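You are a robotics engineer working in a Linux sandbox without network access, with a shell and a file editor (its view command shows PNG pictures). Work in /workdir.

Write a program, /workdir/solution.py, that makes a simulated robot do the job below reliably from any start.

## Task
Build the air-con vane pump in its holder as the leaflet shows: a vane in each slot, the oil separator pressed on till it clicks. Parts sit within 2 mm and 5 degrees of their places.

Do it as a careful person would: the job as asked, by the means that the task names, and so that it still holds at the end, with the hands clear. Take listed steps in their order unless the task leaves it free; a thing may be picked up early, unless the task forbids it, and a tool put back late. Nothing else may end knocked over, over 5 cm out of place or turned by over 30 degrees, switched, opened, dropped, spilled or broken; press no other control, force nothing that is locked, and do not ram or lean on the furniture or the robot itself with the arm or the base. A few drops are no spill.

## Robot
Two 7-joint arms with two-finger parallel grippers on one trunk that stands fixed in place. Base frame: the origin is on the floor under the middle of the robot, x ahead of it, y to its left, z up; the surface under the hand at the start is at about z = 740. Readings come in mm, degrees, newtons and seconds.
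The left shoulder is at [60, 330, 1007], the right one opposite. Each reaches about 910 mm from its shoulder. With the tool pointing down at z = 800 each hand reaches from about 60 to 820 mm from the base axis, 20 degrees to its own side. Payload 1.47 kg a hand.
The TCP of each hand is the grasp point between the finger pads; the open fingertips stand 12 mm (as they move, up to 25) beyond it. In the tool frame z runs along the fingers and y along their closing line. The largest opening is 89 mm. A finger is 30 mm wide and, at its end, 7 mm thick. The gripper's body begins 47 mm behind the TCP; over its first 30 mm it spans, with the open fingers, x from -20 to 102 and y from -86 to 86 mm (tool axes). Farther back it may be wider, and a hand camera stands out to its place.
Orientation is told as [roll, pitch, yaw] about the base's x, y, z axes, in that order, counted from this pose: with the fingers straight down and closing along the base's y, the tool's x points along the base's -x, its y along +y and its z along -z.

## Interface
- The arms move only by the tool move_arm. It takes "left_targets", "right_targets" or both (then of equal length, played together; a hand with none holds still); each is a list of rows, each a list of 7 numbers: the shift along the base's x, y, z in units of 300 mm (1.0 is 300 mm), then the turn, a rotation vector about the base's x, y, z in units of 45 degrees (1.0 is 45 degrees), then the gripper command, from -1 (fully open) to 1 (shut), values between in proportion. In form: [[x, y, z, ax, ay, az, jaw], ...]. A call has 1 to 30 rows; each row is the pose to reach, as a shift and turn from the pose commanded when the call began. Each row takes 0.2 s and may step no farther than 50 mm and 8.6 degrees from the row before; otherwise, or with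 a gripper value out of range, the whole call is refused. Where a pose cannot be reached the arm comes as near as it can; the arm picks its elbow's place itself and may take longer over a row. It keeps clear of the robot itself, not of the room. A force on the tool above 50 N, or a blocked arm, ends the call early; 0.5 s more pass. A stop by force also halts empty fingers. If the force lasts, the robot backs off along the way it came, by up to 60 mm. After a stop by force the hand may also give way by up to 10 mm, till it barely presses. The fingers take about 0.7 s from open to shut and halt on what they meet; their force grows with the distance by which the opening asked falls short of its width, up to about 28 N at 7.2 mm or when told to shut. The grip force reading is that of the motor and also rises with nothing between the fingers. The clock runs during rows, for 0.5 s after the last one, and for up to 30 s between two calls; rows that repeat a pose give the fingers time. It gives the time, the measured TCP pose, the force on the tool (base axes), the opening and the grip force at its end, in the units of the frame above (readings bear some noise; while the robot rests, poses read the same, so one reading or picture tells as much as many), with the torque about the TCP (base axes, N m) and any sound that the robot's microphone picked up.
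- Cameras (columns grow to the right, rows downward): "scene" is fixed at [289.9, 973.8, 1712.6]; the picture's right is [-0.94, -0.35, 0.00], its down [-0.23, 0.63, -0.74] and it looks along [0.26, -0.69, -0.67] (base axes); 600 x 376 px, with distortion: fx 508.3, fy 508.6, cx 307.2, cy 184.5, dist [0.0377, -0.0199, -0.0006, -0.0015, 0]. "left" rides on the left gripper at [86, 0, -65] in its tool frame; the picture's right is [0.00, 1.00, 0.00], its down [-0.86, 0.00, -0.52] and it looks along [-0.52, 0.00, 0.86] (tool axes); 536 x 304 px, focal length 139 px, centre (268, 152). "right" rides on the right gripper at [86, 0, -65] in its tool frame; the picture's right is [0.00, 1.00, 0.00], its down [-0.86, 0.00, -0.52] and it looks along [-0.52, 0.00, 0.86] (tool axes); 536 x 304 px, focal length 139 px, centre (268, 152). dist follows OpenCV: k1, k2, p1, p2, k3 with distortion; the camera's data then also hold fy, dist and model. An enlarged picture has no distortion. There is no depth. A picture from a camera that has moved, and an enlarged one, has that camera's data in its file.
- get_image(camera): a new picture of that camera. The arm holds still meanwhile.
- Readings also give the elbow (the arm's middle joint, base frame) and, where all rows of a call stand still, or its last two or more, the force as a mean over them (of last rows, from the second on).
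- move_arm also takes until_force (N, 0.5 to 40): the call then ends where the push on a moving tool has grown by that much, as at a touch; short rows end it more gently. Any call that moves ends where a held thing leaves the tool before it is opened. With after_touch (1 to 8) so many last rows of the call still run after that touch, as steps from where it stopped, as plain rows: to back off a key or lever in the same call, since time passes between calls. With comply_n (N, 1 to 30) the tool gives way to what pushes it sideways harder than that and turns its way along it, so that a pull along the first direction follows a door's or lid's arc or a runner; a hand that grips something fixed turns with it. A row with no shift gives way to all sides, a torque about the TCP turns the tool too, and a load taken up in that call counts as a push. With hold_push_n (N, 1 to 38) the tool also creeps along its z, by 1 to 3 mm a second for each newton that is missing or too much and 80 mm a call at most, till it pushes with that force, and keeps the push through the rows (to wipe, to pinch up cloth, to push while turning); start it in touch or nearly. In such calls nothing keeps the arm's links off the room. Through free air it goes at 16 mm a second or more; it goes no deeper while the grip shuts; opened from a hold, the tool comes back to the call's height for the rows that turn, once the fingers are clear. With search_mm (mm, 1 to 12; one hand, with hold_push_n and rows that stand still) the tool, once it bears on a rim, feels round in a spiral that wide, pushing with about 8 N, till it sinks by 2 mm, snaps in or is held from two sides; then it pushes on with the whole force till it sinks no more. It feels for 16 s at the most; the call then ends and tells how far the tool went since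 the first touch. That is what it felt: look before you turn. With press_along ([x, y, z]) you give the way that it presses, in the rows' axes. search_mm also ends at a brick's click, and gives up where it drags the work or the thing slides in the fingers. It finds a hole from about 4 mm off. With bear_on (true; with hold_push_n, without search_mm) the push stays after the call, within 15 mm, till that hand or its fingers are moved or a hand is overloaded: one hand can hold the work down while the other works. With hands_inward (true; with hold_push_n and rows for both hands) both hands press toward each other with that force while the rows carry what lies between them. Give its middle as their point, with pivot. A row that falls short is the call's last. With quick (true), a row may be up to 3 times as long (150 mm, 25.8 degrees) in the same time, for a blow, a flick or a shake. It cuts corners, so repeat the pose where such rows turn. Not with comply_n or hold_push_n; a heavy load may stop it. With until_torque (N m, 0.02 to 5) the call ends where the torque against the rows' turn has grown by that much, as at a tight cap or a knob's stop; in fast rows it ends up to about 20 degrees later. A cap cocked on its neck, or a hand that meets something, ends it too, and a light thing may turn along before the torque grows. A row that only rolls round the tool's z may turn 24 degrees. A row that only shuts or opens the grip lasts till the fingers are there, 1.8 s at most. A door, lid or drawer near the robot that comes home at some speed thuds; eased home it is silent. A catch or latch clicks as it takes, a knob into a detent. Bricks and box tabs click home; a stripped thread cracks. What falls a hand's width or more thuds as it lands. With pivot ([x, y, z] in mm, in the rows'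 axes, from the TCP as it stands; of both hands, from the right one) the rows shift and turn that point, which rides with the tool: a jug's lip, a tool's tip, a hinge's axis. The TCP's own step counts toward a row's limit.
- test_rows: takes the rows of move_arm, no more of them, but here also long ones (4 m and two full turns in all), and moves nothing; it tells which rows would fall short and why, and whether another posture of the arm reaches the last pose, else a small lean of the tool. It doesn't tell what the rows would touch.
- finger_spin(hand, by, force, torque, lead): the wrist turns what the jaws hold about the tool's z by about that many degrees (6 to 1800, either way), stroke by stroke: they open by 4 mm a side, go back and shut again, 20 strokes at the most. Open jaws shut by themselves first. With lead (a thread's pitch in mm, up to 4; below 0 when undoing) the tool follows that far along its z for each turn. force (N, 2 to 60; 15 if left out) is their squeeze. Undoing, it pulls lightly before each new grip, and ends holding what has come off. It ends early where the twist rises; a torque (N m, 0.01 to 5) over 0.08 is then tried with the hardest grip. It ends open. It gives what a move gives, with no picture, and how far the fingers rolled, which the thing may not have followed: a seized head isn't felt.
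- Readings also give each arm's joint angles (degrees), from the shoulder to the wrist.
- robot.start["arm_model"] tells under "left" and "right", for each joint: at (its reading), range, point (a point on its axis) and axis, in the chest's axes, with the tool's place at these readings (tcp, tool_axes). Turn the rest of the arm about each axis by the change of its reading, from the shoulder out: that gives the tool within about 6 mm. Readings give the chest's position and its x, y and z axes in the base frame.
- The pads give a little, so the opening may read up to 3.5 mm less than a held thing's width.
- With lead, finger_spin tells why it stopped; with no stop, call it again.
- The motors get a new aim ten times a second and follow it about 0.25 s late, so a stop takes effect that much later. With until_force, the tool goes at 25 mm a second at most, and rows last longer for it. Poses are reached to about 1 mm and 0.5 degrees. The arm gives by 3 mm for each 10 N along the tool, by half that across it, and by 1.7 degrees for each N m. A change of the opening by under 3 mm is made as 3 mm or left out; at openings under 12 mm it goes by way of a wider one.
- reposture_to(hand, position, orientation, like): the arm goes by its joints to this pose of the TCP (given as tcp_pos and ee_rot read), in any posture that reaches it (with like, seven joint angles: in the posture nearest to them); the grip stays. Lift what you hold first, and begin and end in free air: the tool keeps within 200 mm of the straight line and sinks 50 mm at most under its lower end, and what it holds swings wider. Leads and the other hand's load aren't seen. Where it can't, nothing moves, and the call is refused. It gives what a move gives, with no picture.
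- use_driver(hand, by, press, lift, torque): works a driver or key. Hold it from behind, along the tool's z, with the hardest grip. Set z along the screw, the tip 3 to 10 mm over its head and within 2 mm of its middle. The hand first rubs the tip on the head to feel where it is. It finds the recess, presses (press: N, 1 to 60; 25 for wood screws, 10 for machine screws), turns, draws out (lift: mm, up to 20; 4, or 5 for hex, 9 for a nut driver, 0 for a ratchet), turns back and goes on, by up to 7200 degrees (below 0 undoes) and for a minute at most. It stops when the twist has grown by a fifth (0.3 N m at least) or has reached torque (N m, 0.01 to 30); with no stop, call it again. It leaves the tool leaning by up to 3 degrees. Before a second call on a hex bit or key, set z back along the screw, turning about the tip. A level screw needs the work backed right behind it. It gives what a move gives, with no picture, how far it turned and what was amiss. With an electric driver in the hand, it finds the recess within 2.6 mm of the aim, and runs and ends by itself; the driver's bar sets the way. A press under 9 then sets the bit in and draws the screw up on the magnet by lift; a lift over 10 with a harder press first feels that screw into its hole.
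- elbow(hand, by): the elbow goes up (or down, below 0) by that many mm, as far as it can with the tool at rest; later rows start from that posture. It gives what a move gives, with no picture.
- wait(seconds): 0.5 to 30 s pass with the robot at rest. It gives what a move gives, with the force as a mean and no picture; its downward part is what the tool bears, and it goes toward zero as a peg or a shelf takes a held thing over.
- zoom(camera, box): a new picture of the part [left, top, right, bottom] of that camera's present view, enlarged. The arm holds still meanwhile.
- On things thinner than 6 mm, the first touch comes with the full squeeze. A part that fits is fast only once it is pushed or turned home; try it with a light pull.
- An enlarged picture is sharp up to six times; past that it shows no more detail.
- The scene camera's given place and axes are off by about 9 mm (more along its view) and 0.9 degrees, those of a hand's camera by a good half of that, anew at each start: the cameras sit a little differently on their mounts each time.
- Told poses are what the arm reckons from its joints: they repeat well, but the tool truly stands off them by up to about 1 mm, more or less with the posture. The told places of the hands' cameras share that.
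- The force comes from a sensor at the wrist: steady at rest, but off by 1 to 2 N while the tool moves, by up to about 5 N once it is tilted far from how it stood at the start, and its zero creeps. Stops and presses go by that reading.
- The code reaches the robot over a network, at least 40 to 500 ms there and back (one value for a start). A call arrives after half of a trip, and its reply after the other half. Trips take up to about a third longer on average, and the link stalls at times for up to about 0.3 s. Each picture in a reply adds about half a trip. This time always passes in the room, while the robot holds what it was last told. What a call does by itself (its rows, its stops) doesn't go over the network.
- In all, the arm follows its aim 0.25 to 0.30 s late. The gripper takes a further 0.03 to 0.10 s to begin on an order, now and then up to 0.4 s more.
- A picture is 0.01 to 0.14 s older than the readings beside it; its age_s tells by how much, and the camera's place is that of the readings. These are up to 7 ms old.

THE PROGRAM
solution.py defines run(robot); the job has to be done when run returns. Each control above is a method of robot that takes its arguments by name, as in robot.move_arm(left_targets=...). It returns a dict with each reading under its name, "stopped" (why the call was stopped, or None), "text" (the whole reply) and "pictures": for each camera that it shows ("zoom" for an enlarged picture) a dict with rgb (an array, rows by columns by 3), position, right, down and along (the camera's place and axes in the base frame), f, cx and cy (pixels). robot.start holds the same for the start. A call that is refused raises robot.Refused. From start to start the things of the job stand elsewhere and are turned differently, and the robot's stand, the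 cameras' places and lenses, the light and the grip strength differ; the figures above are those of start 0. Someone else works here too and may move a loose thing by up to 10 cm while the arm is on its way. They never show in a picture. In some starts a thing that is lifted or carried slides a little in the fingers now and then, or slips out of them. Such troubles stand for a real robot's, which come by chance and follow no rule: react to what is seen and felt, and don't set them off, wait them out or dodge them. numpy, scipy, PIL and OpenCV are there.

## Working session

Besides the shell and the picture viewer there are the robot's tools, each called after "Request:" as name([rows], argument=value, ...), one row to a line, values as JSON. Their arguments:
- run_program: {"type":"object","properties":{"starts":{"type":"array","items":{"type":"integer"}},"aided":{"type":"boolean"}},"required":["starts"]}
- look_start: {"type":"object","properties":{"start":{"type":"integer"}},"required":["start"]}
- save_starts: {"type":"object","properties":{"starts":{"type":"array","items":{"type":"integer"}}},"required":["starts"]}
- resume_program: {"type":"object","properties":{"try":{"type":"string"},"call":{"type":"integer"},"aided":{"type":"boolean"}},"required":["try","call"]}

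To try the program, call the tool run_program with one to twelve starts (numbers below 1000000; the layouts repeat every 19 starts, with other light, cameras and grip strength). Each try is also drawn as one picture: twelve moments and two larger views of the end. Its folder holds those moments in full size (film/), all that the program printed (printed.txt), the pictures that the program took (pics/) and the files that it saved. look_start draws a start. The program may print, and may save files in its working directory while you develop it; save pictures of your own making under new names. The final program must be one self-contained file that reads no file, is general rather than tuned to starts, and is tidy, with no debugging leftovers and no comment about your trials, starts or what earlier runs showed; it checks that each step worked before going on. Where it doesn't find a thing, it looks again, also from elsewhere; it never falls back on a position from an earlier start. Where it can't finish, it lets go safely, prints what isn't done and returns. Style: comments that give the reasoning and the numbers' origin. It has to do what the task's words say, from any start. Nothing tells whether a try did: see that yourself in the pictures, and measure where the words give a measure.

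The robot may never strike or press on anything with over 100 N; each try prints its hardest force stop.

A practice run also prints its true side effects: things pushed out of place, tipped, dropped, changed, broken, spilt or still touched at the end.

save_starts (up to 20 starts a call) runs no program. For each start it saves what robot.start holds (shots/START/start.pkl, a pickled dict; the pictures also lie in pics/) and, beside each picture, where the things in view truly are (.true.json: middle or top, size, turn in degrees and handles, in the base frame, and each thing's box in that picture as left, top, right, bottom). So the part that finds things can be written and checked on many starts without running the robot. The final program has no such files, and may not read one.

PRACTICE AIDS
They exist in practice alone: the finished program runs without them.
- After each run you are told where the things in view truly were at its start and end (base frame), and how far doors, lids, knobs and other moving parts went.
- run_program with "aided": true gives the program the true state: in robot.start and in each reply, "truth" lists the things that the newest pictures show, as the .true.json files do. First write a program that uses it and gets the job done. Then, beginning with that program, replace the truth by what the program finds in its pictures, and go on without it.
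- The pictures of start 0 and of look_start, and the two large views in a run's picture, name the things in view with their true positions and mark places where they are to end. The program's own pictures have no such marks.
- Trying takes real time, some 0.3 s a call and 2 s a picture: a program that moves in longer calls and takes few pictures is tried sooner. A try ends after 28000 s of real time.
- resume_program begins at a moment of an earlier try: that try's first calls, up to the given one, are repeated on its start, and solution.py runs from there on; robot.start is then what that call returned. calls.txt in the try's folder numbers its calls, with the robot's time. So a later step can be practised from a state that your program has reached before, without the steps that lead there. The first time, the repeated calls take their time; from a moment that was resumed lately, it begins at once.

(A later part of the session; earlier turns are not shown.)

```bash
cd /workdir && cat src/e_plan.py
```

```text
# ------------------------------------------------------------------------------------------------
# Choosing a hand and a grasp
# ------------------------------------------------------------------------------------------------

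# Width between the pads, and the stretch of the part's height that stays free in its place: the
# top of a pin or vane, the cylinder's wall (it is wider than the jaws), the rotor's stub, the
# plate's hub and the separator's body.
GRIPS = {PIN: (6, 37, 53), CYLINDER: (22, 13, 36), ROTOR: (14, 79, 93), VANE: (4, 24, 35.5),
         PLATE: (32, 13.7, 26), SEPARATOR: (40, 4, 25)}
# A part that lies on its side or head is taken across, and passed to the other hand: the width,
# the stretch that is so wide, and places along it that leave one of the GRIPS free.
SIDE_GRIPS = {PIN: (6, 1, 53, (14, 40, 4, 50)), VANE: (15, 1, 34.5, (3, 32.5, -4, 39.5)),
              ROTOR: (50, 40, 76, (57,)), SEPARATOR: (40, 0, 25, (12,))}
PAD_HALF_WIDTH, PAD_LENGTH = 15.0, 36.0
HOVER = 55.0


class Plan:
    """A hand, its pose in the part's frame and the width that it holds. If the part can go to its
    place like that: its goal there, and how far above the goal it is let go."""

    def __init__(self, arm, grasp, width, goal=None, early=0):
        self.arm, self.grasp, self.width, self.goal, self.early = arm, grasp, width, goal, early


def opening(width):
    """The opening with which the fingers pass a part of that width."""
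    return min(width + (14 if width < 25 else 18), WIDEST)


def holds(shape):
    """Ways to lay the pads on the part, cheapest first: (cost, tilt, place of the fingertips).
    The tool may tilt about the closing line, which lengthens the arm's reach."""
    _, low, high = GRIPS[shape]
    across = np.linspace(-7, 7, 8) if shape is VANE else [0.0]
    face = np.array([(x, z) for x in across for z in np.linspace(low, high, 16)])
    found = []
    for tilt in (0, 8, 16, 24, 32, 40, 48, 56) if shape is not CYLINDER else (0, 8, 16):
        sine, cosine = np.sin(np.radians(tilt)), np.cos(np.radians(tilt))
        for aside in np.arange(-15, 12.1, 1.5) if shape is not CYLINDER else [0.0]:
            # A tilted tool's lowest edge is less sure of its height.
            tip = np.array([aside, low + PAD_HALF_WIDTH * sine + 0.04 * tilt * (shape is ROTOR)])
            sideways, back = (face - tip) @ [cosine, -sine], (face - tip) @ [sine, cosine]
            inside = np.minimum(PAD_HALF_WIDTH - np.abs(sideways), 4 * np.minimum(back + 0.5, PAD_LENGTH - back))
            contact = np.clip(inside / 5, 0, 1).mean()
            if contact > 0.45:
                cost = tilt + 30 * (1 - contact) + 0.2 * abs(sideways.mean())
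                found += [(cost, sign * tilt, sign * tip[0], tip[1]) for sign in ((1, -1) if tilt else (1,))]
    return sorted(found)


def grasps(shape, tilt, aside, height):
    """All round the part: the tool's pose in the part's frame, and the width it will hold."""
    width, axes = GRIPS[shape][0], rot([0, tilt, 0]) @ FINGERS_DOWN
    for angle in range(0, 360, 180 if shape is VANE else 15):
        tips = [np.array([aside, 0, height])]
        if shape is CYLINDER:
            # The inner pad lies in the oval bore as a chord, with both of its edges on the wall.
            radii, along, out = np.array([25.6, 30.3]), heading(angle)[:2], heading(angle + 90)[:2]
            chord = radii ** 2 * out / length(radii * out) * np.sqrt(1 - (PAD_HALF_WIDTH * length(along / radii)) ** 2)
            width = 46 - chord @ out
            tips = [np.array([side * chord @ along, side * (46 - width / 2), height]) for side in (1, -1)]
        for tip in tips:
            yield spun(angle) @ pose(tip - axes[:, 2] * fingertip(width), axes), width


def side_grasps(part):
    """Ways to take a lying part from above: (cost, tool pose at its deepest, width, points that the
    pads may touch). Last come a pin's or vane's ends, which serve only to lay it down elsewhere."""
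    shape, axes = part.shape, part.pose[:3, :3]
    width, low, high, places = SIDE_GRIPS[shape]
    level = across = unit(np.cross(axes[:, 2], UP))
    if shape is VANE:
        across, width = (axes[:, 0], width) if abs(axes[2, 0]) < 0.7 else (axes[:, 1], 4)
    line = apply(part.pose, np.outer(np.arange(low, high), UP))
    families = [(0.3 * abs(place - shape.middle[2]), apply(part.pose, place * UP), across, width, line) for place in places]
    if shape in SMALL:
        line = part.middle() + np.outer(np.linspace(-2.5, 2.5, 12), level)
        families += [(70, part.middle() + aside * level, axes[:, 2], 2 * shape.middle[2], line) for aside in (0, 12, -12)]
    for (cost, point, closing, width, line), side, tilt in itertools.product(families, (1, -1), (0, 10, -10, 20, -20, 32, -32)):
        x = unit(np.cross(side * closing, -UP))
        tool = np.c_[x, side * closing, np.cross(x, side * closing)] @ rot([0, tilt, 0])
        yield cost + abs(tilt), pose(point + (10 - fingertip(width)) * tool[:, 2], tool), width, line


class Planner:
    """Plans for one part. Tilt, poor contact, a strained arm, much turning and close neighbours
    all cost. `level` is the height of travel; `failed` lists hands and tool poses that have led nowhere."""

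    def __init__(self, arms, part, things, level, failed):
        self.arms, self.part, self.level, self.failed = arms, part, level, failed
        self.others = [thing for thing in things if thing is not part]
        self.strains, self.rooms = {}, {}

    def strain(self, arm, tool, frame):
        """The cost of reaching this pose and the travel height over it, and the wrist's turn there."""
        key = arm.side, np.round(tool, 2).tobytes()
        if key not in self.strains:
            lowest = min(apply(frame, self.part.shape.points)[:, 2].min(), tool[2, 3] - 30)
            cost = arm.strain(tool)
            if cost < np.inf:
                cost = max(cost, arm.strain(raised(tool, max(self.level - lowest, HOVER))))
                for one, bad in self.failed:
                    if one is arm and length(bad[:3, 3] - tool[:3, 3]) < 60:
                        cost += 8 + 25 * (length(difference(bad, tool)[3:]) < 25)
            self.strains[key] = cost, arm.wrist_turn(tool) if cost < np.inf else 0
        return self.strains[key]

    def room(self, tool, width):
        key = np.round(tool, 2).tobytes()
        if key not in self.rooms:
            self.rooms[key] = min(clearance(gripper(tool, gap), self.others, 10) for gap in (width, opening(width)))
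        return self.rooms[key]

    def put_costs(self, arm, grasp, goals, turn):
        for goal in goals:
            cost, put_turn = self.strain(arm, goal @ grasp, goal)
            if cost < np.inf:
                yield cost + 0.03 * abs(put_turn - turn), goal

    def release(self, grasp, width, goal, margin):
        """(cost, how early to let go). A vane slides the last of its way alone, as the fingers
        can't follow it past the rotor's stub."""
        options = [(np.inf, 0)]
        for early in np.arange(14, 31, 2) if self.part.shape is VANE else [0]:
            room = self.room(raised(goal @ grasp, early), width)
            if room > margin:
                options.append((0.7 * early + 3 * max(4 - room, 0) + 3 * max(early - 24, 0), early))
        return min(options)

    def for_held(self, arm, grasp, width, goals, turn, margin):
        """(cost, plan) that brings a part which is held like this to one of the goals."""
        least, best = np.inf, None
        for cost, goal in sorted(self.put_costs(arm, grasp, goals, turn), key=lambda option: option[0]):
            if cost < least:
                extra, early = self.release(grasp, width, goal, margin)
                if cost + extra < least:
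                    least, best = cost + extra, Plan(arm, grasp, width, goal, early)
        return least, best

    def for_upright(self, goals):
        """The cheapest plan that takes the part straight to one of the goals, or None."""
        part, best, least = self.part, None, np.inf
        for hold_cost, *hold in holds(part.shape):
            if hold_cost > least:
                break
            options = []
            for (grasp, width), arm in itertools.product(list(grasps(part.shape, *hold)), self.arms):
                pick_cost, turn = self.strain(arm, part.pose @ grasp, part.pose)
                if pick_cost < np.inf:
                    pick_cost += hold_cost + 3 * arm.parked + 0.01 * abs(turn - arm.joints[6] - 180)
                    options += [(pick_cost + cost, arm, grasp, width, goal)
                                for cost, goal in self.put_costs(arm, grasp, goals, turn)]
            for cost, arm, grasp, width, goal in sorted(options, key=lambda option: option[0]):
                if cost >= least:
                    break
                room = self.room(part.pose @ grasp, width)
                if room > 1.0:
                    extra, early = self.release(grasp, width, goal, 1.2)
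                    if cost + extra + 2 * (10 - room) < least:
                        best, least = Plan(arm, grasp, width, goal, early), cost + extra + 2 * (10 - room)
        return best

    def for_lying(self):
        """The cheapest plan that lifts a lying part, or None. The fingers go as deep as the ground
        lets them; their pads end 2 mm short of their tips."""
        part, best, least = self.part, None, np.inf
        options = [(cost + self.strain(arm, tool, part.pose)[0] + 0.01 * length(tool[:3, 3] - arm.shoulder), arm, tool, *rest)
                   for cost, tool, *rest in side_grasps(part) for arm in self.arms]
        for cost, arm, tool, width, line in sorted(options, key=lambda option: option[0]):
            if cost >= least:
                break
            for _ in range(4):
                tool = raised(tool, max(0.3 - self.room(tool, width), 0))
            x, _, z = apply(inverse(tool), line).T
            contact = np.sum((np.abs(x) < PAD_HALF_WIDTH - 0.5) & (z < fingertip(width) - 1.4))
            cost += 1.5 * max(14 - contact, 0) + 8 * max(2 - self.room(raised(tool, 3), width + 4), 0)
            if contact > 2 and self.room(tool, width) > 0.2 and cost < least:
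                best, least = Plan(arm, inverse(part.pose) @ tool, width), cost
        return best

    def meeting(self, giver, given, taker, grasp, point):
        """(cost, the part's pose) at which two hands point at each other, each from its own side.
        The rotor is heavy enough to pivot between the taker's pads, if it leans that way."""
        apart = angle_between(given[:3, 2], grasp[:3, 2])
        tipping = np.cross(heading(-90 * giver.sign), UP)
        options = []
        for share in (0.5, 0.35, 0.65, 0.85):
            wanted = [rot(lean * tipping) @ -UP for lean in (share * apart, (share - 1) * apart)]
            axes = Rotation.align_vectors(wanted, [given[:3, 2], grasp[:3, 2]])[0].as_matrix()
            frame = pose(point - axes @ self.part.shape.middle, axes)
            lean = max(share, 1 - share) * apart
            cost = giver.strain(frame @ given) + max(taker.strain(frame @ raised(grasp, back)) for back in (0, 100))
            cost += 0.2 * lean + 80 * (self.part.shape is ROTOR) * abs((frame @ grasp)[2, 0])
            options.append((cost if lean < 88 else np.inf, frame))
        return min(options, key=lambda option: option[0])

    def for_passing(self, giver, taker, goals, point):
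        """The taker's plan and the part's pose as it changes hands near that point, or None."""
        given, best, least = inverse(giver.grasp), None, np.inf
        giving = [gripper(given, gap) for gap in (giver.width, opening(giver.width))]
        for hold_cost, *hold in holds(self.part.shape):
            if hold_cost > least:
                break
            for grasp, width in grasps(self.part.shape, *hold):
                cost, frame = self.meeting(giver, given, taker, grasp, point)
                if hold_cost + cost >= least:
                    continue
                room = min(clearance(gripper(raised(grasp, back), gap), giving, 8)
                           for back, gap in ((0, width), (0, opening(width)), (40, WIDEST)))
                if room > 2.5:
                    extra, plan = self.for_held(taker, grasp, width, goals, taker.wrist_turn(frame @ grasp), 1.2)
                    cost += hold_cost + extra + 3 * (8 - room)
                    if cost < least:
                        best, least = (plan, frame), cost
        return best

    def for_straightening(self):
        """(hand, two grasps) that take a seated pin along most of its length, crosswise, or None."""
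        options = []
        for arm in self.arms:
            cheapest = [(np.inf, None, 0)] * 24
            for tilt in (0, 8, -8, 16, -16, 24, -24):
                for k, (grasp, width) in enumerate(grasps(PIN, tilt, -0.25 * tilt, 22 + 0.25 * abs(tilt))):
                    cost, turn = self.strain(arm, self.part.pose @ grasp, self.part.pose)
                    if cost + abs(tilt) < cheapest[k][0] and self.room(self.part.pose @ grasp, width) > 3:
                        cheapest[k] = cost + abs(tilt), grasp, turn
            for k, side in itertools.product(range(24), (6, -6)):
                (cost, first, turn), (next_cost, second, next_turn) = cheapest[k], cheapest[(k + side) % 24]
                turning = abs(turn - arm.joints[6] - 180) + abs(next_turn - turn)
                options.append((cost + next_cost + 10 * arm.parked + 0.03 * turning, arm, (first, second)))
        cost, *best = min(options, key=lambda option: option[0])
        return best if cost < np.inf else None

    def for_pressing(self, top):
        """(hand, pose) in which the shut fingertips lie on this point, or None. Where the tool has
        to tilt, its lowest edge goes 1.5 mm past the point, so that it can't slip off. The nearer
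        shoulder presses harder."""
        options = []
        for arm, yaw, tilt in itertools.product(self.arms, range(0, 360, 15), (0, 8, -8, 16, -16)):
            axes = tool_axes(yaw) @ rot([0, tilt, 0])
            tool = pose(top - axes @ [-np.sign(tilt) * (PAD_HALF_WIDTH - 1.5), 0, fingertip(0)], axes)
            cost, turn = self.strain(arm, tool, self.part.pose)
            cost += abs(tilt) + 0.03 * abs(turn - arm.joints[6] - 180) + 3 * arm.parked + 0.2 * length(top - arm.shoulder)
            options.append((cost, arm, tool))
        for cost, arm, tool in sorted(options, key=lambda option: option[0]):
            if cost < np.inf and clearance(gripper(raised(tool, 3), 0), self.others) > 1.5:
                return arm, tool
        return None
```

```bash
cd /workdir && cat src/f_bench.py
```

```text
# ------------------------------------------------------------------------------------------------
# The bench: what lies where, and how the hands get about
# ------------------------------------------------------------------------------------------------

TABLE_HEIGHT = 740.0


def note(*words):
    pass


class Bench:
    def __init__(self, robot):
        self.robot = robot
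        self.left, self.right = self.arms = [Arm(robot, "left"), Arm(robot, "right")]
        self.site = self.partition = None
        self.head = Thing("front head", HEAD)
        self.pins = [Thing(f"dowel pin {k + 1}", PIN) for k in range(2)]
        self.cylinder, self.rotor = Thing("cylinder", CYLINDER), Thing("rotor", ROTOR)
        self.vanes = [Thing(f"vane {k + 1}", VANE) for k in range(5)]
        self.plate, self.separator = Thing("rear plate", PLATE), Thing("oil separator", SEPARATOR)
        self.parts = [*self.pins, self.cylinder, self.rotor, *self.vanes, self.plate, self.separator]
        self.fitted, self.holders, self.fixtures, self.room = [], {}, [], []
        self.in_holders, self.failed = set(), []

    def things(self):
        """All that may hide an edge."""
        return [thing for thing in (self.head, *self.parts, *self.fixtures) if thing.pose is not None]

    def obstacles(self):
        return self.things() + self.room

    # Getting about

    def level(self):
        """Height of travel: over the rotor, wherever it may stand on the board, and over the pump."""
        tops = [thing.points()[:, 2].max() for thing in self.fitted]
        return max([TABLE_HEIGHT + BOARD_Z - TABLE_Z + 94, *tops]) + 14

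    def headroom(self, arm, tool):
        points = gripper(tool, min(arm.gap, 60)).points()
        if arm.held:
            points = np.vstack([points, apply(tool @ arm.grasp, arm.held.shape.points)])
        return points[:, 2].min() - self.level()

    def travel(self, arm, goal):
        """Up, across and down."""
        def clear(tool):
            return raised(tool, max(-self.headroom(arm, tool), 0))

        def upright(start, end):
            count = int(abs(end[2, 3] - start[2, 3]) / 25 + 0.96)
            return [raised(start, (end[2, 3] - start[2, 3]) * (k + 1) / count) for k in range(count)]

        start, end = clear(arm.aim), clear(goal)
        across = [start] + [clear(tool) for tool in arm.sweep(start, end)]
        arm.parked = False
        arrived = arm.play(upright(arm.aim, start)) and arm.cross(across + upright(end, goal), self.partition)
        if not arrived and not arm.stopped and length(goal[:3, 3] - arm.tool[:3, 3]) < 10:
            arrived = arm.straight(goal)
        arm.check_grip()
        if not arrived:
            raise Trouble(f"the {arm.side} arm didn't get there: {arm.stopped or 'it fell short'}")

    def set_site(self, frame, sure=True):
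        """The hands wait beside the work, the right one 150 mm off the partition. Till the site is
        sure, that is taken to stand as near as it can: 100 mm outside of the right shoulder."""
        self.site = frame.copy()
        nearest = pose([frame[0, 3], self.right.shoulder[1] - 100 - PARTITION_BOX.high[1], frame[2, 3]])
        self.partition = Thing("partition", PARTITION, self.site if sure else nearest)
        self.room = [Thing(name, shape, self.site) for name, shape in
                     (("leaflet", LEAFLET), ("board", BOARD), ("table", TABLE))]
        self.left.home = pose([400, 560, 1000], tool_axes(200))
        self.right.home = pose([400, self.partition.pose[1, 3] + PARTITION_BOX.high[1] + 150, 960], tool_axes(180))
        for arm in self.arms:
            arm.keep_out = self.other(arm).home[:3, 3]
            arm.parked = length(arm.tool[:3, 3] - arm.home[:3, 3]) < 20

    def park(self, arm):
        if not arm.parked:
            self.travel(arm, arm.home)
            arm.parked = True

    def other(self, arm):
        return self.left if arm is self.right else self.right

    def engage(self, arm):
        """Makes room for this arm."""
        if not self.other(arm).held:
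            self.park(self.other(arm))

    def viewpoint(self, arm, point, distance, line=-UP, turn=None, lean=0):
        """(cost, tool pose) from which the camera sees the point from that distance, as nearly
        along that line and with the wrist's turn and the tool's outward lean as near as may be."""
        turn = arm.wrist_turn(arm.tool) if turn is None else turn
        tipping = np.cross(heading(bearing(point - arm.shoulder)), UP)
        options = []
        for yaw, leaning in itertools.product(range(0, 360, 15), (-18, 0, 18, 32)):
            axes = tool_axes(yaw, leaning * tipping)
            # From 45 degrees off the tool's axis on, the fingers are in the way.
            for sight, farther in itertools.product((0, 14, 28), (0, 35, 70)):
                ray = axes @ rot([0, -sight, 0])[:, 2]
                tool = pose(point - (distance + farther) * ray - axes @ arm.mount[:3, 3], axes)
                if arm.reaches(tool):
                    options.append((angle_between(ray, line) + 0.3 * abs(leaning - lean) + 0.4 * farther
                                    + 0.12 * abs(arm.wrist_turn(tool) - turn), tool))
        for cost, tool in sorted(options, key=lambda option: option[0]):
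            if self.headroom(arm, tool) >= 0 and clearance(gripper(tool, WIDEST), self.room) > 20:
                return cost, tool
        return np.inf, None

    def go_to_see(self, point, distance, arm=None, **wishes):
        """Brings the camera of that arm, or of the better placed one, to see the point."""
        choices = [(*self.viewpoint(one, point, distance, **wishes), one) for one in ([arm] if arm else self.arms)]
        _, tool, arm = min(choices, key=lambda choice: choice[0] + 0.1 * length(point - choice[2].shoulder))
        if tool is None:
            raise Trouble("no camera gets there")
        self.engage(arm)
        self.travel(arm, tool)
        arm.open_to(WIDEST)
        return arm

    # Finding things

    def find_board(self):
        height = TABLE_HEIGHT + BOARD_Z - TABLE_Z
        found = board_outline([View(self.robot.start["pictures"][arm.side], arm) for arm in self.arms], height)
        spots = [np.array([600.0, y, height]) for y in (0, 300, -150)]
        for _ in range(5):
            spot = spots[0] if found is None else found[0]
            spots = spots[1:] + spots[:1]
            self.set_site(pose(spot - [np.mean(BOARD_X), 0, BOARD_Z]), sure=False)
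            arm = self.go_to_see(spot, 350, self.left, turn=200, lean=32, line=unit([0.15, 0, -1]))
            view = arm.look(box=[60, 25, 476, 261])
            found = board_outline([view], height)
            if found and np.abs(found[1] - [np.ptp(BOARD_X), np.ptp(BOARD_Y)]).max() < 45:
                self.set_site(pose(found[0], rot([0, 0, found[2]])) @ pose([-np.mean(BOARD_X), 0, -BOARD_Z]))
                return
        raise Trouble("the red board isn't to be seen")

    def calibrate(self, arm):
        """Measures the camera's true place on the tool, with the bare head as the mark: the head
        has to come out at one place, however the tool is turned and tilted."""
        views, centres = [], []
        turns = (40, 130, 220, 310, 175)
        if arm.wrist_turn(arm.tool) > 175:
            turns = (310, 220, 130, 40, 175)
        for turn, distance, lean in zip(turns, (170, 230, 170, 200, 170), (0, -18, 32, 0, 18)):
            self.go_to_see(self.head.pose[:3, 3], distance, arm, turn=turn, lean=lean)
            view = arm.look(self.head.points(), 16)
            seen = Thing("", HEAD, scan([view], HEAD, [self.head.pose], 27)[0][1])
            seen.pose = refine([view], [seen], [5, 5, 12, 0, 0, 0], reaches=(14, 10, 6, 4, 3, 2))[0]
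            seen.pose = best_turn([view], HEAD, seen.pose)
            seen.pose, share = refine([view], [seen], [2, 2, 4, 1, 1, 3])
            note("calib", arm.side, seen.pose[:3, 3], share)
            if share < 0.5:
                continue
            views.append(view)
            centres.append(apply(inverse(view.camera()), seen.pose[:3, 3]))
            # Linear first: tool @ (camera's place + centre as seen) = head, for each view.
            rows = [np.c_[one.tool[:3, :3], -np.eye(3)] for one in views] + [np.diag([0.05] * 3 + [0, 0, 0.4])]
            values = [-apply(one.tool @ NOMINAL_MOUNT, centre) for one, centre in zip(views, centres)]
            values.append([0, 0, 0, 0, 0, 0.4 * (TABLE_HEIGHT - TABLE_Z)])
            solution = np.linalg.lstsq(np.vstack(rows), np.concatenate(values), rcond=None)[0]
            arm.mount = shifted(NOMINAL_MOUNT, solution[:3])
            self.head.pose = pose(solution[3:], rot([0, 0, wrapped(bearing(seen.pose[:3, 0]), 180)]))
        if len(views) < 4:
            raise Trouble("the front head isn't to be seen in its holder")
        # What counts most is the middle between the fingers, so that is measured by itself and kept.
        between_fingers = arm.look(apply(arm.tool, [[15, -52, 2], [15, 52, 2]]), 12).between_fingers()
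        first_mount, head = arm.mount, self.head.pose

        def mount(x):
            frame = nudged(first_mount, x[:6])
            return shifted(frame, -apply(frame, between_fingers) * [0, 1, 0])

        # The unknowns: the camera's pose, the head's pose, and the arm's own error in each posture.
        def seen_in(k):
            return lambda x: inverse(nudged(views[k].tool, x[12 + 6 * k:18 + 6 * k]) @ mount(x)) @ nudged(head, x[6:12])

        terms = [(view, visible_edges(view, self.head), seen_in(k)) for k, view in enumerate(views)]
        sigma = [4, 4, 4, 0.6, 0.6, 0.6] + [3, 3, 0.3, 0, 0, 2] + [0.4, 0.4, 0.4, 0.08, 0.08, 0.08] * len(views)
        x, fit = fit_edges(terms, sigma, (14, 10, 8, 6, 4, 3, 3, 2, 2))
        arm.mount, self.head.pose = mount(x), nudged(head, x[6:12])
        tint = np.vstack([tints(view.rgb)[view.colours() == RED] for view in views])
        arm.cast = np.median(tint, axis=0) - COLOURS[RED]
        note("mount", arm.side, arm.mount[:3, 3] - NOMINAL_MOUNT[:3, 3], rot_vector(arm.mount @ inverse(NOMINAL_MOUNT)),
             self.head.pose[:3, 3], bearing(self.head.pose[:3, 0]), fit, arm.cast)

    def lay_out(self):
        """Holders, pins and vanes belong to the board; each is looked at before it is taken. The
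        head may be turned a little in its holder, so the row of vane blocks gives the heading."""
        row = Thing("", ROW, self.head.pose)
        view = self.go_to_see(row.middle(), 230).look(row.points(), 14)
        row.pose = scan([view], ROW, [row.pose @ spun(angle) for angle in np.arange(-5, 5.1, 0.4)], 2, step=1.0)[0][1]
        row.pose, share = refine([view], [row], [0.5, 0.5, 0, 0, 0, 0.5], reaches=(4, 3, 2, 1.5), pivot=(0, 0, 0))
        note("row", difference(row.pose, self.head.pose), bearing(row.pose[:3, 0]), share)
        if share < 0.3:
            raise Trouble("the vanes' blocks aren't to be seen")
        self.set_site(row.pose)
        for parts, shape, spots, turn in ((self.pins, CUP, PIN_CUPS, 0), (self.vanes, BLOCK, VANE_BLOCKS, 90)):
            for part, spot in zip(parts, spots):
                part.pose = self.site @ pose([*spot, BOARD_Z]) @ spun(turn)
                self.holders[part] = Thing("holder", shape, part.pose)
        self.in_holders = set(self.holders)
        self.fixtures = [*self.holders.values(), Thing("stand", STAND, self.site @ pose([*SPARE_STAND, BOARD_Z]))]

    def spot_parts(self, arm):
        """Looks for the missing parts from where the camera is: each patch that is neither board
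        nor table nor a known thing is enlarged and compared with their models."""
        wide = arm.look(box=[90, 10, 446, 212])
        colours = wide.colours()
        ground_points = wide.on_level(np.indices(colours.shape)[::-1].transpose(1, 2, 0), TABLE_HEIGHT)
        strange = (colours <= BRASS) & (self.room[-1].distance(ground_points - 5 * UP) < 0)
        strange &= np.linalg.norm(ground_points - wide.camera()[:3, 3], axis=2) < 1.7 * (wide.camera()[2, 3] - TABLE_HEIGHT)
        tried = np.zeros(strange.shape, bool)
        for _ in range(10):
            missing = [part for part in self.parts if part.pose is None]
            known = wide.outline([*self.things(), self.room[0], gripper(wide.tool, wide.gap)])
            found = patches(strange & ~ndimage.binary_dilation(known, iterations=3) & ~tried, 30)
            if not missing or not found:
                return
            tried |= found[0]
            points = wide.on_level(np.argwhere(found[0])[:, ::-1], TABLE_HEIGHT + 40)
            view = arm.look(points, 30)
            best = recognise(view, view.project(points.mean(axis=0)), {part.shape for part in missing},
                             self.things(), self.room)
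            note("patch", points.mean(axis=0), found[0].sum(), best and (best[0], best[1].middle(), tilt_of(best[1].pose),
                 [part.name for part in missing if part.shape is best[1].shape]))
            if best and best[0] > 0.45:
                next(part for part in missing if part.shape is best[1].shape).pose = best[1].pose

    def search(self, first=None):
        """Looks from one place after another till every part is known."""
        spots = [(70, -150), (70, 150), (-120, 170), (-120, -170), (140, 0), (120, 300), (100, -330), (-250, 0),
                 (-120, 380), (-120, -380), (0, 0)]
        spots = [apply(self.site, [*spot, BOARD_Z]) for spot in spots]
        for spot in ([] if first is None else [first]) + spots:
            if all(part.pose is not None for part in self.parts):
                return
            try:
                self.spot_parts(self.go_to_see(spot, 300, turn=190, lean=18))
            except Trouble as trouble:
                note("search", trouble)

    def measure(self, part, views):
        """Brings the part's pose up to date from close views."""
        others = self.things()
        if part in self.in_holders:
            holder = self.holders[part]
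            part.pose = holder.pose
            part.pose = holder.pose = scan(views, holder.shape, [holder.pose], 5, [part], step=1.0)[0][1]
            holder.pose, share = refine(views, [holder], [1, 1, 0.3, 0, 0, 0.7], others)
            part.pose = holder.pose
            # The part stands on the board, with half a millimetre of play in its holder.
            part.pose, share = refine(views, [part], [0.6, 0.6, 0.3, 1.5, 1.5, 1.5], others)
        else:
            others.remove(part)
            part.pose = scan(views, part.shape, [part.pose], 9, others)[0][1]
            share = fit_loose(views, part, others, self.room)
        note("measure", part.name, part.pose[:3, 3], rot_vector(part.pose), share)
        if share < 0.42:
            raise Lost(f"the {part.name} isn't where it was")

    def look_at(self, part):
        """From straight above, an empty holder has the same edges as a full one."""
        in_holder = part in self.in_holders
        line = unit(self.site[:3, :3] @ [0.6 * in_holder, 0, -1])
        view = self.go_to_see(part.middle(), 190, line=line).look(part.points(), 24 if part is self.rotor else 14)
        self.measure(part, [view])
        if in_holder:
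            edges = visible_edges(view, part, self.things())
            note("top", confirmed(view, part.pose, edges[edges[:, 2] > 22]))
            if confirmed(view, part.pose, edges[edges[:, 2] > 22]) < 0.4:
                raise Lost(f"the {part.name} isn't in its holder")

    def see_pump(self, view):
        """Brings the pump's pose up to date: the head can turn and shift a little in its holder,
        and each posture of an arm has an error of its own."""
        built = [self.head, *self.fitted]
        turning = [thing for thing in self.fitted if thing.shape in (ROTOR, VANE)]
        frame, share = refine([view], built, [1, 1, 0.2, 0, 0, 0.7], self.things(), reaches=(9, 6, 4, 3, 2, 1.5))
        note("pump", difference(frame, self.head.pose), share)
        if share < 0.3:
            return False
        move_all(built, frame)
        if turning and self.plate not in self.fitted:
            frame, share = refine([view], turning, [0.15, 0.15, 0, 0, 0, 1], self.things())
            note("rotor", difference(frame, self.rotor.pose), share)
            move_all(turning, frame)
        return True

    def side_view(self, holder):
        """A picture of a held part from the other hand's camera, as nearly along the closing line
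        as may be. The pump in it ties the picture to the holding arm's frame."""
        arm, part = self.other(holder), holder.held
        point, hand = part.middle(), gripper(holder.tool, holder.gap)
        tipping = np.cross(heading(bearing(point - arm.shoulder)), UP)
        options = []
        for side, yaw, lean in itertools.product(range(60, 151, 15), range(0, 360, 15), (0, 18, 32)):
            away, axes = heading(arm.sign * side), tool_axes(yaw, lean * tipping)
            tool = pose(point + 260 * away + 150 * UP - axes @ arm.mount[:3, 3], axes)
            x, y, z = apply(inverse(tool @ arm.mount), point)
            if arm.reaches(tool) and abs(x) < 1.2 * z and -0.8 * z < y < 0.1 * z:
                cost = 90 * abs(away @ holder.tool[:3, 0]) + 0.2 * lean + 0.05 * abs(arm.wrist_turn(tool) - arm.wrist_turn(arm.tool))
                options.append((cost, tool))
        for _, tool in sorted(options, key=lambda option: option[0]):
            if self.headroom(arm, tool) >= 0 and all(clearance(gripper(step, WIDEST), [hand, self.room[0]], 50) > 45
                                                     for step in arm.sweep(arm.aim, tool)):
                break
        else:
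            raise Trouble("the other camera can't get beside the part")
        self.travel(arm, tool)
        view = arm.look(np.vstack([part.points(), self.head.points()]), 10)
        self.park(arm)
        seen = [Thing(thing.name, thing.shape, thing.pose) for thing in (self.head, *self.fitted)]
        widest = [thing for thing in seen if thing.shape in (HEAD, CYLINDER)][-1]
        found = scan([view], widest.shape, [widest.pose], 8, [part, hand, *seen], "all", step=1.0)[0][1]
        move_all(seen, shifted(seen[0].pose, found[:3, 3] - widest.pose[:3, 3]))
        frame, share = refine([view], seen, [1.5, 1.5, 0.5, 0, 0, 0.5], [part, hand])
        note("side", difference(frame, self.head.pose), share)
        if share > 0.35:
            view.tool = self.head.pose @ inverse(frame) @ view.tool
        return view
```

```bash
cd /workdir && sed -n 1,270p src/g_job.py
```

```text
# ------------------------------------------------------------------------------------------------
# The job
# ------------------------------------------------------------------------------------------------

# Heights of the parts' undersides over the head's top, and how far above that each first engages.
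PLACES = {PIN: (-9, 9), CYLINDER: (0, 45), ROTOR: (-40, 40), VANE: (0, 36), PLATE: (36, 18), SEPARATOR: (48, 14)}
# Within this height over its place a part is past all rims and may be let go. The press fits grip
# before they are home: a pin from 6.6 mm on, the separator in its last 2 mm.
GUIDED = {PIN: 8.0, CYLINDER: 30.0, ROTOR: 30.0, VANE: 1.5, PLATE: 7.0, SEPARATOR: 4.5}
# A part that looks this much too high isn't home.
PROUD = {CYLINDER: 2.5, ROTOR: 2.5, VANE: 6.0, PLATE: 2.0}
PRESSABLE = (PIN, PLATE, SEPARATOR)
ATTEMPTS = 8
# Where a part that meets a rim is tried next: shifts along the tool's x and y, and a turn.
PECKS = [(0, 0, 0), (1.3, 0, 0), (-1.3, 0, 0), (0, 1, 0), (0, -1, 0), (0, 0, 2.5), (0, 0, -2.5)]


class Job(Bench):
    def place_of(self, part):
        frame = self.head.pose @ pose([0, 0, PLACES[part.shape][0]])
        if part.shape is PIN:
            return frame @ pose([*PIN_HOLES[self.pins.index(part)], 0])
        if part.shape is ROTOR:
            # One slot points along the bore's long axis, as in the leaflet.
            return frame @ spun(-90)
        if part.shape is VANE:
            # Against the slot's inner end a vane is 17 mm from the axis; the bore leaves it 1.4 mm or more.
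            return self.rotor.pose @ spun(SLOT_ANGLES[self.vanes.index(part)]) @ pose([17.8, 0, 40])
        return frame

    def goals(self, part):
        """The poses in which the part counts as in its place."""
        period = 180 if part.shape is VANE else part.shape.period or 15
        return [self.place_of(part) @ spun(angle) for angle in range(0, 360, period)]

    def offset(self, part):
        """How far the part's underside is beside its place, and how far over it."""
        x, y, z = apply(inverse(self.place_of(part)), part.pose[:3, 3])
        return np.hypot(x, y), z

    def in_pump(self, part):
        """Whether the part needs no new grip: it is in its place, or a press will bring it there."""
        beside, over = self.offset(part)
        return beside < 3 and over < (GUIDED if part.shape in PRESSABLE else PROUD)[part.shape] and tilt_of(part.pose) < 6

    def planner(self, part):
        return Planner(self.arms, part, self.obstacles(), self.level(), self.failed)

    # Taking

    def fetch(self, part):
        """Gets the part into a hand. Gives that hand, and whether it came by way of the other one."""
        if part not in self.in_holders:
            self.look_at(part)
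        planner, plan = self.planner(part), None
        if tilt_of(part.pose) < 35:
            # A part that no grasp brings to its place is taken anyway, and then set down nearer.
            plan = planner.for_upright(self.goals(part)) or planner.for_upright([part.pose])
        elif part.shape in SIDE_GRIPS:
            plan = planner.for_lying()
        if plan is None:
            raise Trouble(f"no hand can take the {part.name} as it lies")
        note("plan", part.name, plan.arm.side, plan.grasp[:3, 3], 180 - tilt_of(plan.grasp), plan.early, plan.width)
        tool = part.pose @ plan.grasp
        try:
            self.take(part, plan)
            return (self.hand_over(plan.arm), True) if plan.goal is None else (plan.arm, False)
        except Trouble:
            self.failed.append((plan.arm, tool))
            raise

    def take(self, part, plan):
        arm, lying = plan.arm, plan.goal is None
        self.engage(arm)
        arm.open_to(WIDEST)
        before, middle, tool = part.pose, part.middle(), part.pose @ plan.grasp
        way = UP if lying else part.pose[:3, 2]
        for height in np.arange(HOVER, 140, 15):
            hover = shifted(tool, height * way)
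            if clearance(gripper(hover, WIDEST), self.obstacles()) > 8:
                break
        self.travel(arm, hover)
        self.measure(part, [arm.look(part.points(), 10)])
        part.pose = turned_like(part.shape, part.pose, before)
        if length(part.middle() - middle) > 5 or length(difference(part.pose, before)[3:]) > (14 if lying else 6):
            raise Trouble(f"the {part.name} has moved")
        arm.open_to(opening(plan.width))
        if lying:
            # The picture gives place and heading; the height is felt, as a thin part leaves no room for error.
            turn = wrapped(bearing(part.pose[:3, 2]) - bearing(before[:3, 2]))
            tool = nudged(tool, np.r_[(part.middle() - middle) * [1, 1, 0], turn * UP], apply(inverse(tool), middle))
            arm.straight(raised(tool, 25))
            arm.feel(tool[2, 3] - 2, 3)
            if arm.tool[2, 3] > tool[2, 3] + 3:
                raise Trouble(f"the fingers met something on their way to the {part.name}")
            self.grip(arm, part, inverse(arm.tool) @ part.pose, plan.width)
        else:
            self.close_in(part, plan)
        self.in_holders.discard(part)
        arm.straight(shifted(arm.aim, 20 * way), step=5)
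        note("lifted", arm.gap, arm.force, arm.torque)
        arm.check_grip()

    def close_in(self, part, plan):
        """Brings the fingers in along the part's axis, and grips."""
        arm, tool = plan.arm, part.pose @ plan.grasp
        arm.straight(part.pose @ raised(plan.grasp, 25))
        if not arm.straight(tool, step=5, until_force=5):
            raise Trouble(f"the fingers met something on their way to the {part.name}")
        arm.settle(tool)
        self.grip(arm, part, inverse(plan.grasp), plan.width)

    def grip(self, arm, part, grasp, width):
        arm.open_to(0)
        arm.rest()
        note("gripped", part.name, arm.gap, width, arm.force)
        # The pads give, so the opening reads up to 3.5 mm under the width.
        if not max(width - 3.6, 2) < arm.gap < width + 3:
            missed = Lost if arm.gap < 2 else Trouble
            arm.open_to(opening(width))
            raise missed(f"the fingers didn't shut on the {part.name}")
        arm.held, arm.grasp, arm.width = part, grasp, arm.gap

    def hand_over(self, giver):
        """Passes a part that was taken lying to the other hand, which takes it as if it stood."""
        part, taker = giver.held, self.other(giver)
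        shape = part.shape
        if shape in SMALL and inverse(giver.grasp)[2, 3] > shape.middle[2]:
            giver.grasp = end_for_end(shape, giver.grasp)
        # Over the free table before the board, where both arms are half stretched.
        point = np.array([500, 20 + self.site[1, 3] / 2, self.level() + 50])
        found = self.planner(part).for_passing(giver, taker, self.goals(part), point)
        if found is None:
            raise Trouble(f"the {part.name} can't change hands as it is held")
        plan, meeting = found
        note("passing", plan.grasp[:3, 3], 180 - tilt_of(plan.grasp), tilt_of(meeting), 180 - tilt_of(meeting @ inverse(giver.grasp)))
        self.travel(giver, meeting @ inverse(giver.grasp))
        self.engage(taker)
        taker.open_to(WIDEST)
        self.travel(taker, part.pose @ raised(plan.grasp, 110))
        # Two pictures from different distances tell how far off the part is.
        views = [taker.look(part.points(), 16)]
        taker.straight(part.pose @ raised(plan.grasp, 45))
        views.append(taker.look(part.points(), 14))
        before, hand = part.pose, [gripper(giver.tool, giver.gap)]
        self.find_in_fingers(giver, views, hand, play=2.0)
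        part.pose = best_turn(views, shape, part.pose, hand)
        part.pose, share = refine(views, [part], [1, 1, 1, 2, 2, 2], hand)
        note("offered", (difference(part.pose, before).reshape(2, 3) @ giver.tool[:3, :3]).ravel(), share)
        # The grasp stays as it was planned, whichever way the part turned out to be rolled.
        roll = 0 if shape is VANE else bearing(part.pose[:3, :3].T @ before[:3, 0])
        plan.grasp = spun(roll) @ plan.grasp
        if share < 0.3 or clearance(gripper(part.pose @ plan.grasp, opening(plan.width)), hand) < 0.5:
            raise Trouble(f"the {part.name} has shifted in the fingers")
        taker.open_to(opening(plan.width))
        self.close_in(part, plan)
        giver.held = None
        giver.open_to(opening(giver.width))
        self.back_off(giver, 70)
        self.park(giver)
        taker.check_grip()
        return taker

    def back_off(self, arm, distance):
        arm.straight(shifted(arm.aim, -distance * arm.aim[:3, 2]), step=12)

    def set_down(self, arm):
        """Lays what the hand holds on a free spot of the table, upright if it is held that way."""
        part = arm.held
        upright = tilt_of(arm.grasp) > 115 and tilt_of(part.pose) < 60
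        axes = rot(swing(part.pose[:3, 2], UP) if upright else swing(arm.tool[:3, 2], -UP)) @ part.pose[:3, :3]
        others = [thing for thing in self.things() if thing is not part]
        options = []
        for x, y, yaw in itertools.product((-185, -250), range(-200, 201, 50), range(0, 360, 30)):
            spot = apply(self.site, [x, y, TABLE_Z])
            frame = laid_down(part.shape, rot([0, 0, yaw]) @ axes, spot, spot[2])
            tool = frame @ inverse(arm.grasp)
            free = min(length((thing.middle() - spot)[:2]) - thing.shape.size for thing in others)
            options.append((arm.strain(tool) + 0.5 * max(100 - free, 0) + 0.03 * length(spot - [500, 50 * arm.sign, spot[2]])
                            + 0.03 * abs(arm.wrist_turn(tool) - arm.joints[6] - 180), tool))
        tool = min(options, key=lambda option: option[0])[1]
        self.engage(arm)
        self.travel(arm, raised(tool, 15))
        arm.feel(tool[2, 3] - 10, 3 + max(-arm.force[2], 0))
        self.let_go(arm)

    # Carrying

    def find_in_fingers(self, arm, views, others, play=0.5):
        """Fits the held part anew: it can slide along the pads and pivot between them, and has
        only so much play across them. Gives the confirmed share."""
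        part, axes = arm.held, arm.tool[:3, :3]
        shape, pivot = part.shape, apply(inverse(arm.grasp), [0, 0, fingertip(arm.gap) - 8])
        frames = [nudged(arm.tool @ arm.grasp, np.r_[aside * axes[:, 1], pitch * axes[:, 1]], pivot)
                  for pitch in range(-30, 31, 3) for aside in ([0] if play < 1 else [-play, 0, play])]
        sigma = [4, play, 4, 0.3 + play, 6, 2 * bool(shape.period) + play * (play > 1)]
        fits = [refine(views, [Thing("", shape, frame)], sigma, others, axes=axes)
                for _, frame in scan(views, shape, frames, 12, others, "all", plane=axes.T[::2])[:4]]
        part.pose, share = max(fits, key=lambda fit: fit[1])
        return share

    def check_hold(self, arm, doubt):
        """Measures the part in the fingers."""
        part = arm.held
        view = arm.look(part.points(), 12)
        arm.check_grip()
        shape, expected, axes = part.shape, part.pose, arm.tool[:3, :3]
        others = [thing for thing in self.things() if thing is not part]
        kept, share = refine([view], [part], [0.8, 0.5, 0.25, 0.4, 0.5, 2 * bool(shape.period)], others, axes=axes)
        part.pose = kept
        note("in hand", (difference(part.pose, expected).reshape(2, 3) @ axes).ravel(), share, arm.gap, arm.force)
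        if shape in SMALL:
            # The hand's camera lies in the plane in which these slide. It shows whether both ends
            # are still in place; where they have gone takes a view from the side.
            edges = visible_edges(view, part, others)
            edges = edges[np.abs(edges[:, 3:] @ part.pose[:3, :3].T @ axes[:, 1]) > 0.7]
            ends = [confirmed(view, part.pose, edges[(edges[:, 2] > shape.middle[2]) == top]) for top in (False, True)]
            note("ends", np.array(ends))
            if doubt or min(ends) < 0.25 or length(difference(kept, expected)[:3]) > 1.3:
                share = self.find_in_fingers(arm, [view, self.side_view(arm)], others)
                note("slid", (difference(part.pose, expected).reshape(2, 3) @ axes).ravel(), share)
        else:
            moved_share = self.find_in_fingers(arm, [view], others)
            note("free", (difference(part.pose, expected).reshape(2, 3) @ axes).ravel(), moved_share)
            if moved_share < share + 0.06:
                part.pose = kept
        arm.grasp = inverse(arm.tool) @ part.pose
        # The cylinder hangs beside the fingers, and tips unless they reach 12 mm down its wall.
        if shape is CYLINDER and apply(inverse(arm.grasp), [0, 0, fingertip(arm.gap)])[2] > 36 - 12:
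            raise Trouble("the cylinder has slid down in the fingers")

    def plan_held(self, arm):
        part = arm.held
        plan = self.planner(part).for_held(arm, inverse(arm.grasp), arm.width, self.goals(part), arm.joints[6] + 180, 0.2)[1]
        if plan is None:
            raise Trouble(f"the {part.name} can't be put in as it is held")
        return plan

    def put(self, arm, doubt):
        """Tells whether the part went in; if not, it is still held."""
        part = arm.held
        shape, entry = part.shape, PLACES[part.shape][1]
        plan = self.plan_held(arm)
        hover = raised(plan.goal, entry + 14) @ plan.grasp
        # Beside the pump, the part shows against the board and doesn't hide the pump.
        shifts = ([-75, 0, 0], [-40, 90, 0], [-40, -90, 0], [0, 105, 0], [0, -105, 0], [0, 0, 0])
        asides = [shifted(hover, hover[:3, :3] @ shift * [1, 1, 0] + 15 * UP) for shift in shifts]
        self.travel(arm, max(asides, key=arm.reaches))
        self.check_hold(arm, doubt)
        if shape in (CYLINDER, PLATE):
            self.see_pump(arm.look(self.head.points(), 25))
        plan = self.plan_held(arm)
        self.travel(arm, raised(plan.goal, entry + 14) @ plan.grasp)
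        if shape not in (CYLINDER, PLATE):
            self.see_pump(arm.look(self.head.points(), 14))
        goal = turned_like(shape, self.place_of(part), plan.goal)
        across = (goal @ plan.grasp)[:3, 1]
        for along, aside, turn in PECKS if doubt else PECKS[:1]:
            arm.check_grip()
            tool = nudged(goal, np.r_[along * np.cross(across, -UP) + aside * across, turn * UP]) @ plan.grasp
            arm.settle(raised(tool, entry + 3))
            # The weight that the pump takes over counts as a push.
            weight = max(-arm.force[2], 0)
            for force in (6, 9, 12):
                arm.feel(tool[2, 3] + (plan.early or -3), force + weight)
                short = arm.tool[2, 3] - tool[2, 3] - plan.early
                note("down", difference(arm.tool, tool), arm.force, arm.torque, "short", short)
                # A part that is past the rim may rub a little; one that bears on it isn't forced.
```

```bash
cd /workdir && sed -n 271,499p src/g_job.py
```

```text
                if shape is PIN or not 1.5 < short < entry - plan.early - 2.5:
                    break
            arm.check_grip()
            if short < GUIDED[shape] and (shape is not VANE or self.seat_vane(arm) and self.drop_vane(arm)):
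                self.let_go(arm)
                part.pose = goal
                return True
            arm.straight(raised(tool, entry + 4), step=8)
        return False

    def seat_vane(self, arm):
        """Slides the vane to the inner end of its slot. That it stops there shows that it is in."""
        before, inward = arm.force, -self.place_of(arm.held)[:3, 0]
        for _ in range(3):
            arm.straight(shifted(arm.aim, 1.2 * inward))
            note("inward", (arm.force - before) @ inward)
            if (before - arm.force) @ inward > 1.3:
                return True
        return False

    def drop_vane(self, arm):
        """Lets the vane slide home. It is as black as its slot, so the fingers feel whether it has
        gone: they then shut on nothing."""
        vane = arm.held
        for _ in range(3):
            arm.held = None
            arm.open_to(opening(arm.width))
            arm.open_to(0)
            note("dropped", arm.gap)
            if arm.gap < 2:
                return True
            arm.held = vane
            arm.straight(shifted(arm.aim, self.place_of(vane)[:3, 0]))
        return False

    def let_go(self, arm):
        arm.open_to(opening(arm.width))
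        arm.held = None
        arm.straight(raised(arm.aim, HOVER), step=12)
        arm.open_to(WIDEST)

    # In the pump

    def inspect(self, arm, part):
        """Looks at a part in the pump, from where the hand is. Tells whether it is home."""
        shape = part.shape
        view = arm.look(np.vstack([part.points(), self.head.points()]), 6)
        self.see_pump(view)
        goal = turned_like(shape, self.place_of(part), part.pose)
        others = [thing for thing in self.things() if thing is not part]
        heights = [raised(goal, height) for height in np.arange(0, PLACES[shape][1] + 1, 1.5)]
        part.pose = scan([view], shape, heights, 0, others, "all")[0][1]
        part.pose, share = refine([view], [part], [0.2, 0.2, 1, 0.3, 0.3, 2 * bool(shape.period)], others)
        note("inspect", part.name, difference(part.pose, goal), share)
        if share < 0.35:
            raise Lost(f"the {part.name} isn't in its place")
        return self.offset(part)[1] < PROUD[shape]

    def press_home(self, part):
        """Presses on the part's top with the shut fingertips, as it would slide in a grip. They also
        feel its height. Gives the hand that did it."""
        shape = part.shape
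        top = part.shape.solids[-1].top * UP
        place = apply(self.place_of(part), top)
        found = self.planner(part).for_pressing(place)
        if found is None:
            raise Trouble(f"no hand gets on top of the {part.name}")
        arm, tool = found
        self.engage(arm)
        self.travel(arm, raised(tool, 40))
        self.see_pump(arm.look(self.head.points(), 14))
        tool = shifted(tool, apply(self.place_of(part), top) - place)
        arm.open_to(0)
        arm.settle(raised(tool, PLACES[shape][1] + 4))
        if arm.feel(tool[2, 3] - 3, 3):
            raise Lost(f"the {part.name} isn't under the fingertips")
        heights = [arm.tool[2, 3] - tool[2, 3]]
        note("touch", difference(arm.tool, tool))

        def home():
            heights.append(arm.tool[2, 3] - tool[2, 3])
            if shape is SEPARATOR:
                return self.left.heard_click or self.right.heard_click
            return heights[-1] < 1.2 and heights[-2] - heights[-1] < 0.4 and len(heights) > 4

        pressed = arm.press(tool, home)
        note("pressed", np.array(heights), pressed)
        arm.straight(raised(tool, 40))
        arm.open_to(WIDEST)
        part.pose = raised(turned_like(shape, self.place_of(part), part.pose), 0 if pressed else heights[-1])
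        if not pressed:
            raise Trouble(f"the {part.name} doesn't go home")
        return arm

    def straighten(self, pin):
        """A seated pin can lean by several degrees, and then misses its hole in the cylinder. The
        flat pads set it upright along their closing line, so it is squeezed twice, crosswise."""
        pin.pose = self.place_of(pin)
        found = self.planner(pin).for_straightening()
        if found is None:
            raise Trouble(f"no hand gets round the {pin.name}")
        arm, both = found
        self.engage(arm)
        for grasp in both:
            self.travel(arm, raised(self.place_of(pin) @ grasp, HOVER))
            arm.open_to(30)
            self.see_pump(arm.look(self.head.points(), 14))
            tool = self.place_of(pin) @ grasp
            if not arm.straight(tool, step=5, until_force=3):
                raise Trouble(f"the fingers met something on their way to the {pin.name}")
            arm.settle(tool)
            arm.open_to(0)
            arm.rest()
            note("squeezed", arm.gap, arm.force, difference(arm.tool, tool))
            there = arm.gap > 3
            arm.open_to(opening(arm.gap))
            arm.straight(raised(tool, HOVER), step=12)
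            if not there:
                raise Trouble(f"the {pin.name} isn't in its hole")
        arm.open_to(WIDEST)

    def check_seat(self, arm, part):
        """A pin is home where it sinks no more, the separator when it has clicked, a vane when it
        has left the fingers; the other parts are looked at."""
        shape = part.shape
        if shape in (PIN, SEPARATOR) or (shape is PLATE and not self.inspect(arm, part)):
            arm = self.press_home(part)
        if shape is PIN:
            self.straighten(part)
        elif shape in (CYLINDER, ROTOR, PLATE) and not self.inspect(arm, part):
            raise Trouble(f"the {part.name} stands proud")

    # The order of work

    def free_hands(self):
        for arm in sorted(self.arms, key=lambda arm: bool(arm.held)):
            if arm.held:
                self.set_down(arm)
            elif not arm.parked:
                self.back_off(arm, 30)

    def relocate(self, part):
        """Finds a part that was lost. It may have fallen into its place or back into its holder,
        where it would be taken for a piece of these."""
        last, over_place = part.pose, self.offset(part)[0] < 25
        guesses = [(self.place_of(part), False)] if over_place and part.shape is not VANE else []
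        if part in self.holders:
            guesses.append((self.holders[part].pose, True))
        for part.pose, in_holder in guesses:
            self.in_holders = self.in_holders | {part} if in_holder else self.in_holders - {part}
            try:
                return self.look_at(part)
            except Lost:
                continue
        self.in_holders.discard(part)
        part.pose = None
        self.search(last[:3, 3] * [1, 1, 0] + TABLE_HEIGHT * UP)
        if part.pose is None and over_place and part.shape in SMALL:
            # A vane in its slot looks much like the empty slot; a pin is felt for.
            part.pose = self.place_of(part)
        elif part.pose is None:
            part.pose = last
            raise Lost(f"the {part.name} isn't to be seen")

    def fit(self, part):
        """Takes step after step, each chosen from what was last seen and felt, till the part sits."""
        lost, pushed_pins, self.failed = False, False, []
        for arm in self.arms:
            arm.heard_click = False
        for attempt in range(ATTEMPTS):
            try:
                if attempt:
                    self.free_hands()
                if part.pose is None:
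                    self.search()
                    if part.pose is None:
                        raise Trouble(f"the {part.name} isn't to be seen")
                elif lost:
                    self.relocate(part)
                    lost = False
                if self.in_pump(part):
                    arm = self.go_to_see(part.middle(), 170)
                else:
                    for pin in self.pins if pushed_pins else []:
                        self.straighten(pin)
                    arm, doubt = self.fetch(part)
                    pushed_pins = part is self.cylinder
                    if not (self.put(arm, doubt) or self.put(arm, True)):
                        raise Trouble(f"the {part.name} doesn't go in")
                self.check_seat(arm, part)
                self.fitted.append(part)
                return
            except Trouble as trouble:
                note("TROUBLE", trouble)
                lost |= isinstance(trouble, Lost)
        raise Trouble(f"the {part.name} couldn't be fitted")

    def build(self):
        self.find_board()
        self.head.pose = self.site
        for arm in self.arms:
            self.calibrate(arm)
        self.lay_out()
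        self.search()
        for part in self.parts:
            self.fit(part)

    def clear_away(self):
        """Leaves nothing in the hands, and the hands beside the work."""
        for _ in range(3):
            try:
                if any(arm.held for arm in self.arms):
                    self.free_hands()
                for arm in sorted(self.arms, key=lambda arm: arm.parked):
                    self.park(arm)
                return
            except (Trouble, self.robot.Refused) as trouble:
                print(f"Setback: {trouble}.")


def run(robot):
    job = Job(robot)
    try:
        job.build()
    except (Trouble, robot.Refused) as trouble:
        print(f"Stopped: {trouble}.")
    job.clear_away()
    missing = [part.name for part in job.parts if part not in job.fitted]
    print(f"Not fitted: {', '.join(missing)}." if missing else "The pump is built.")
```

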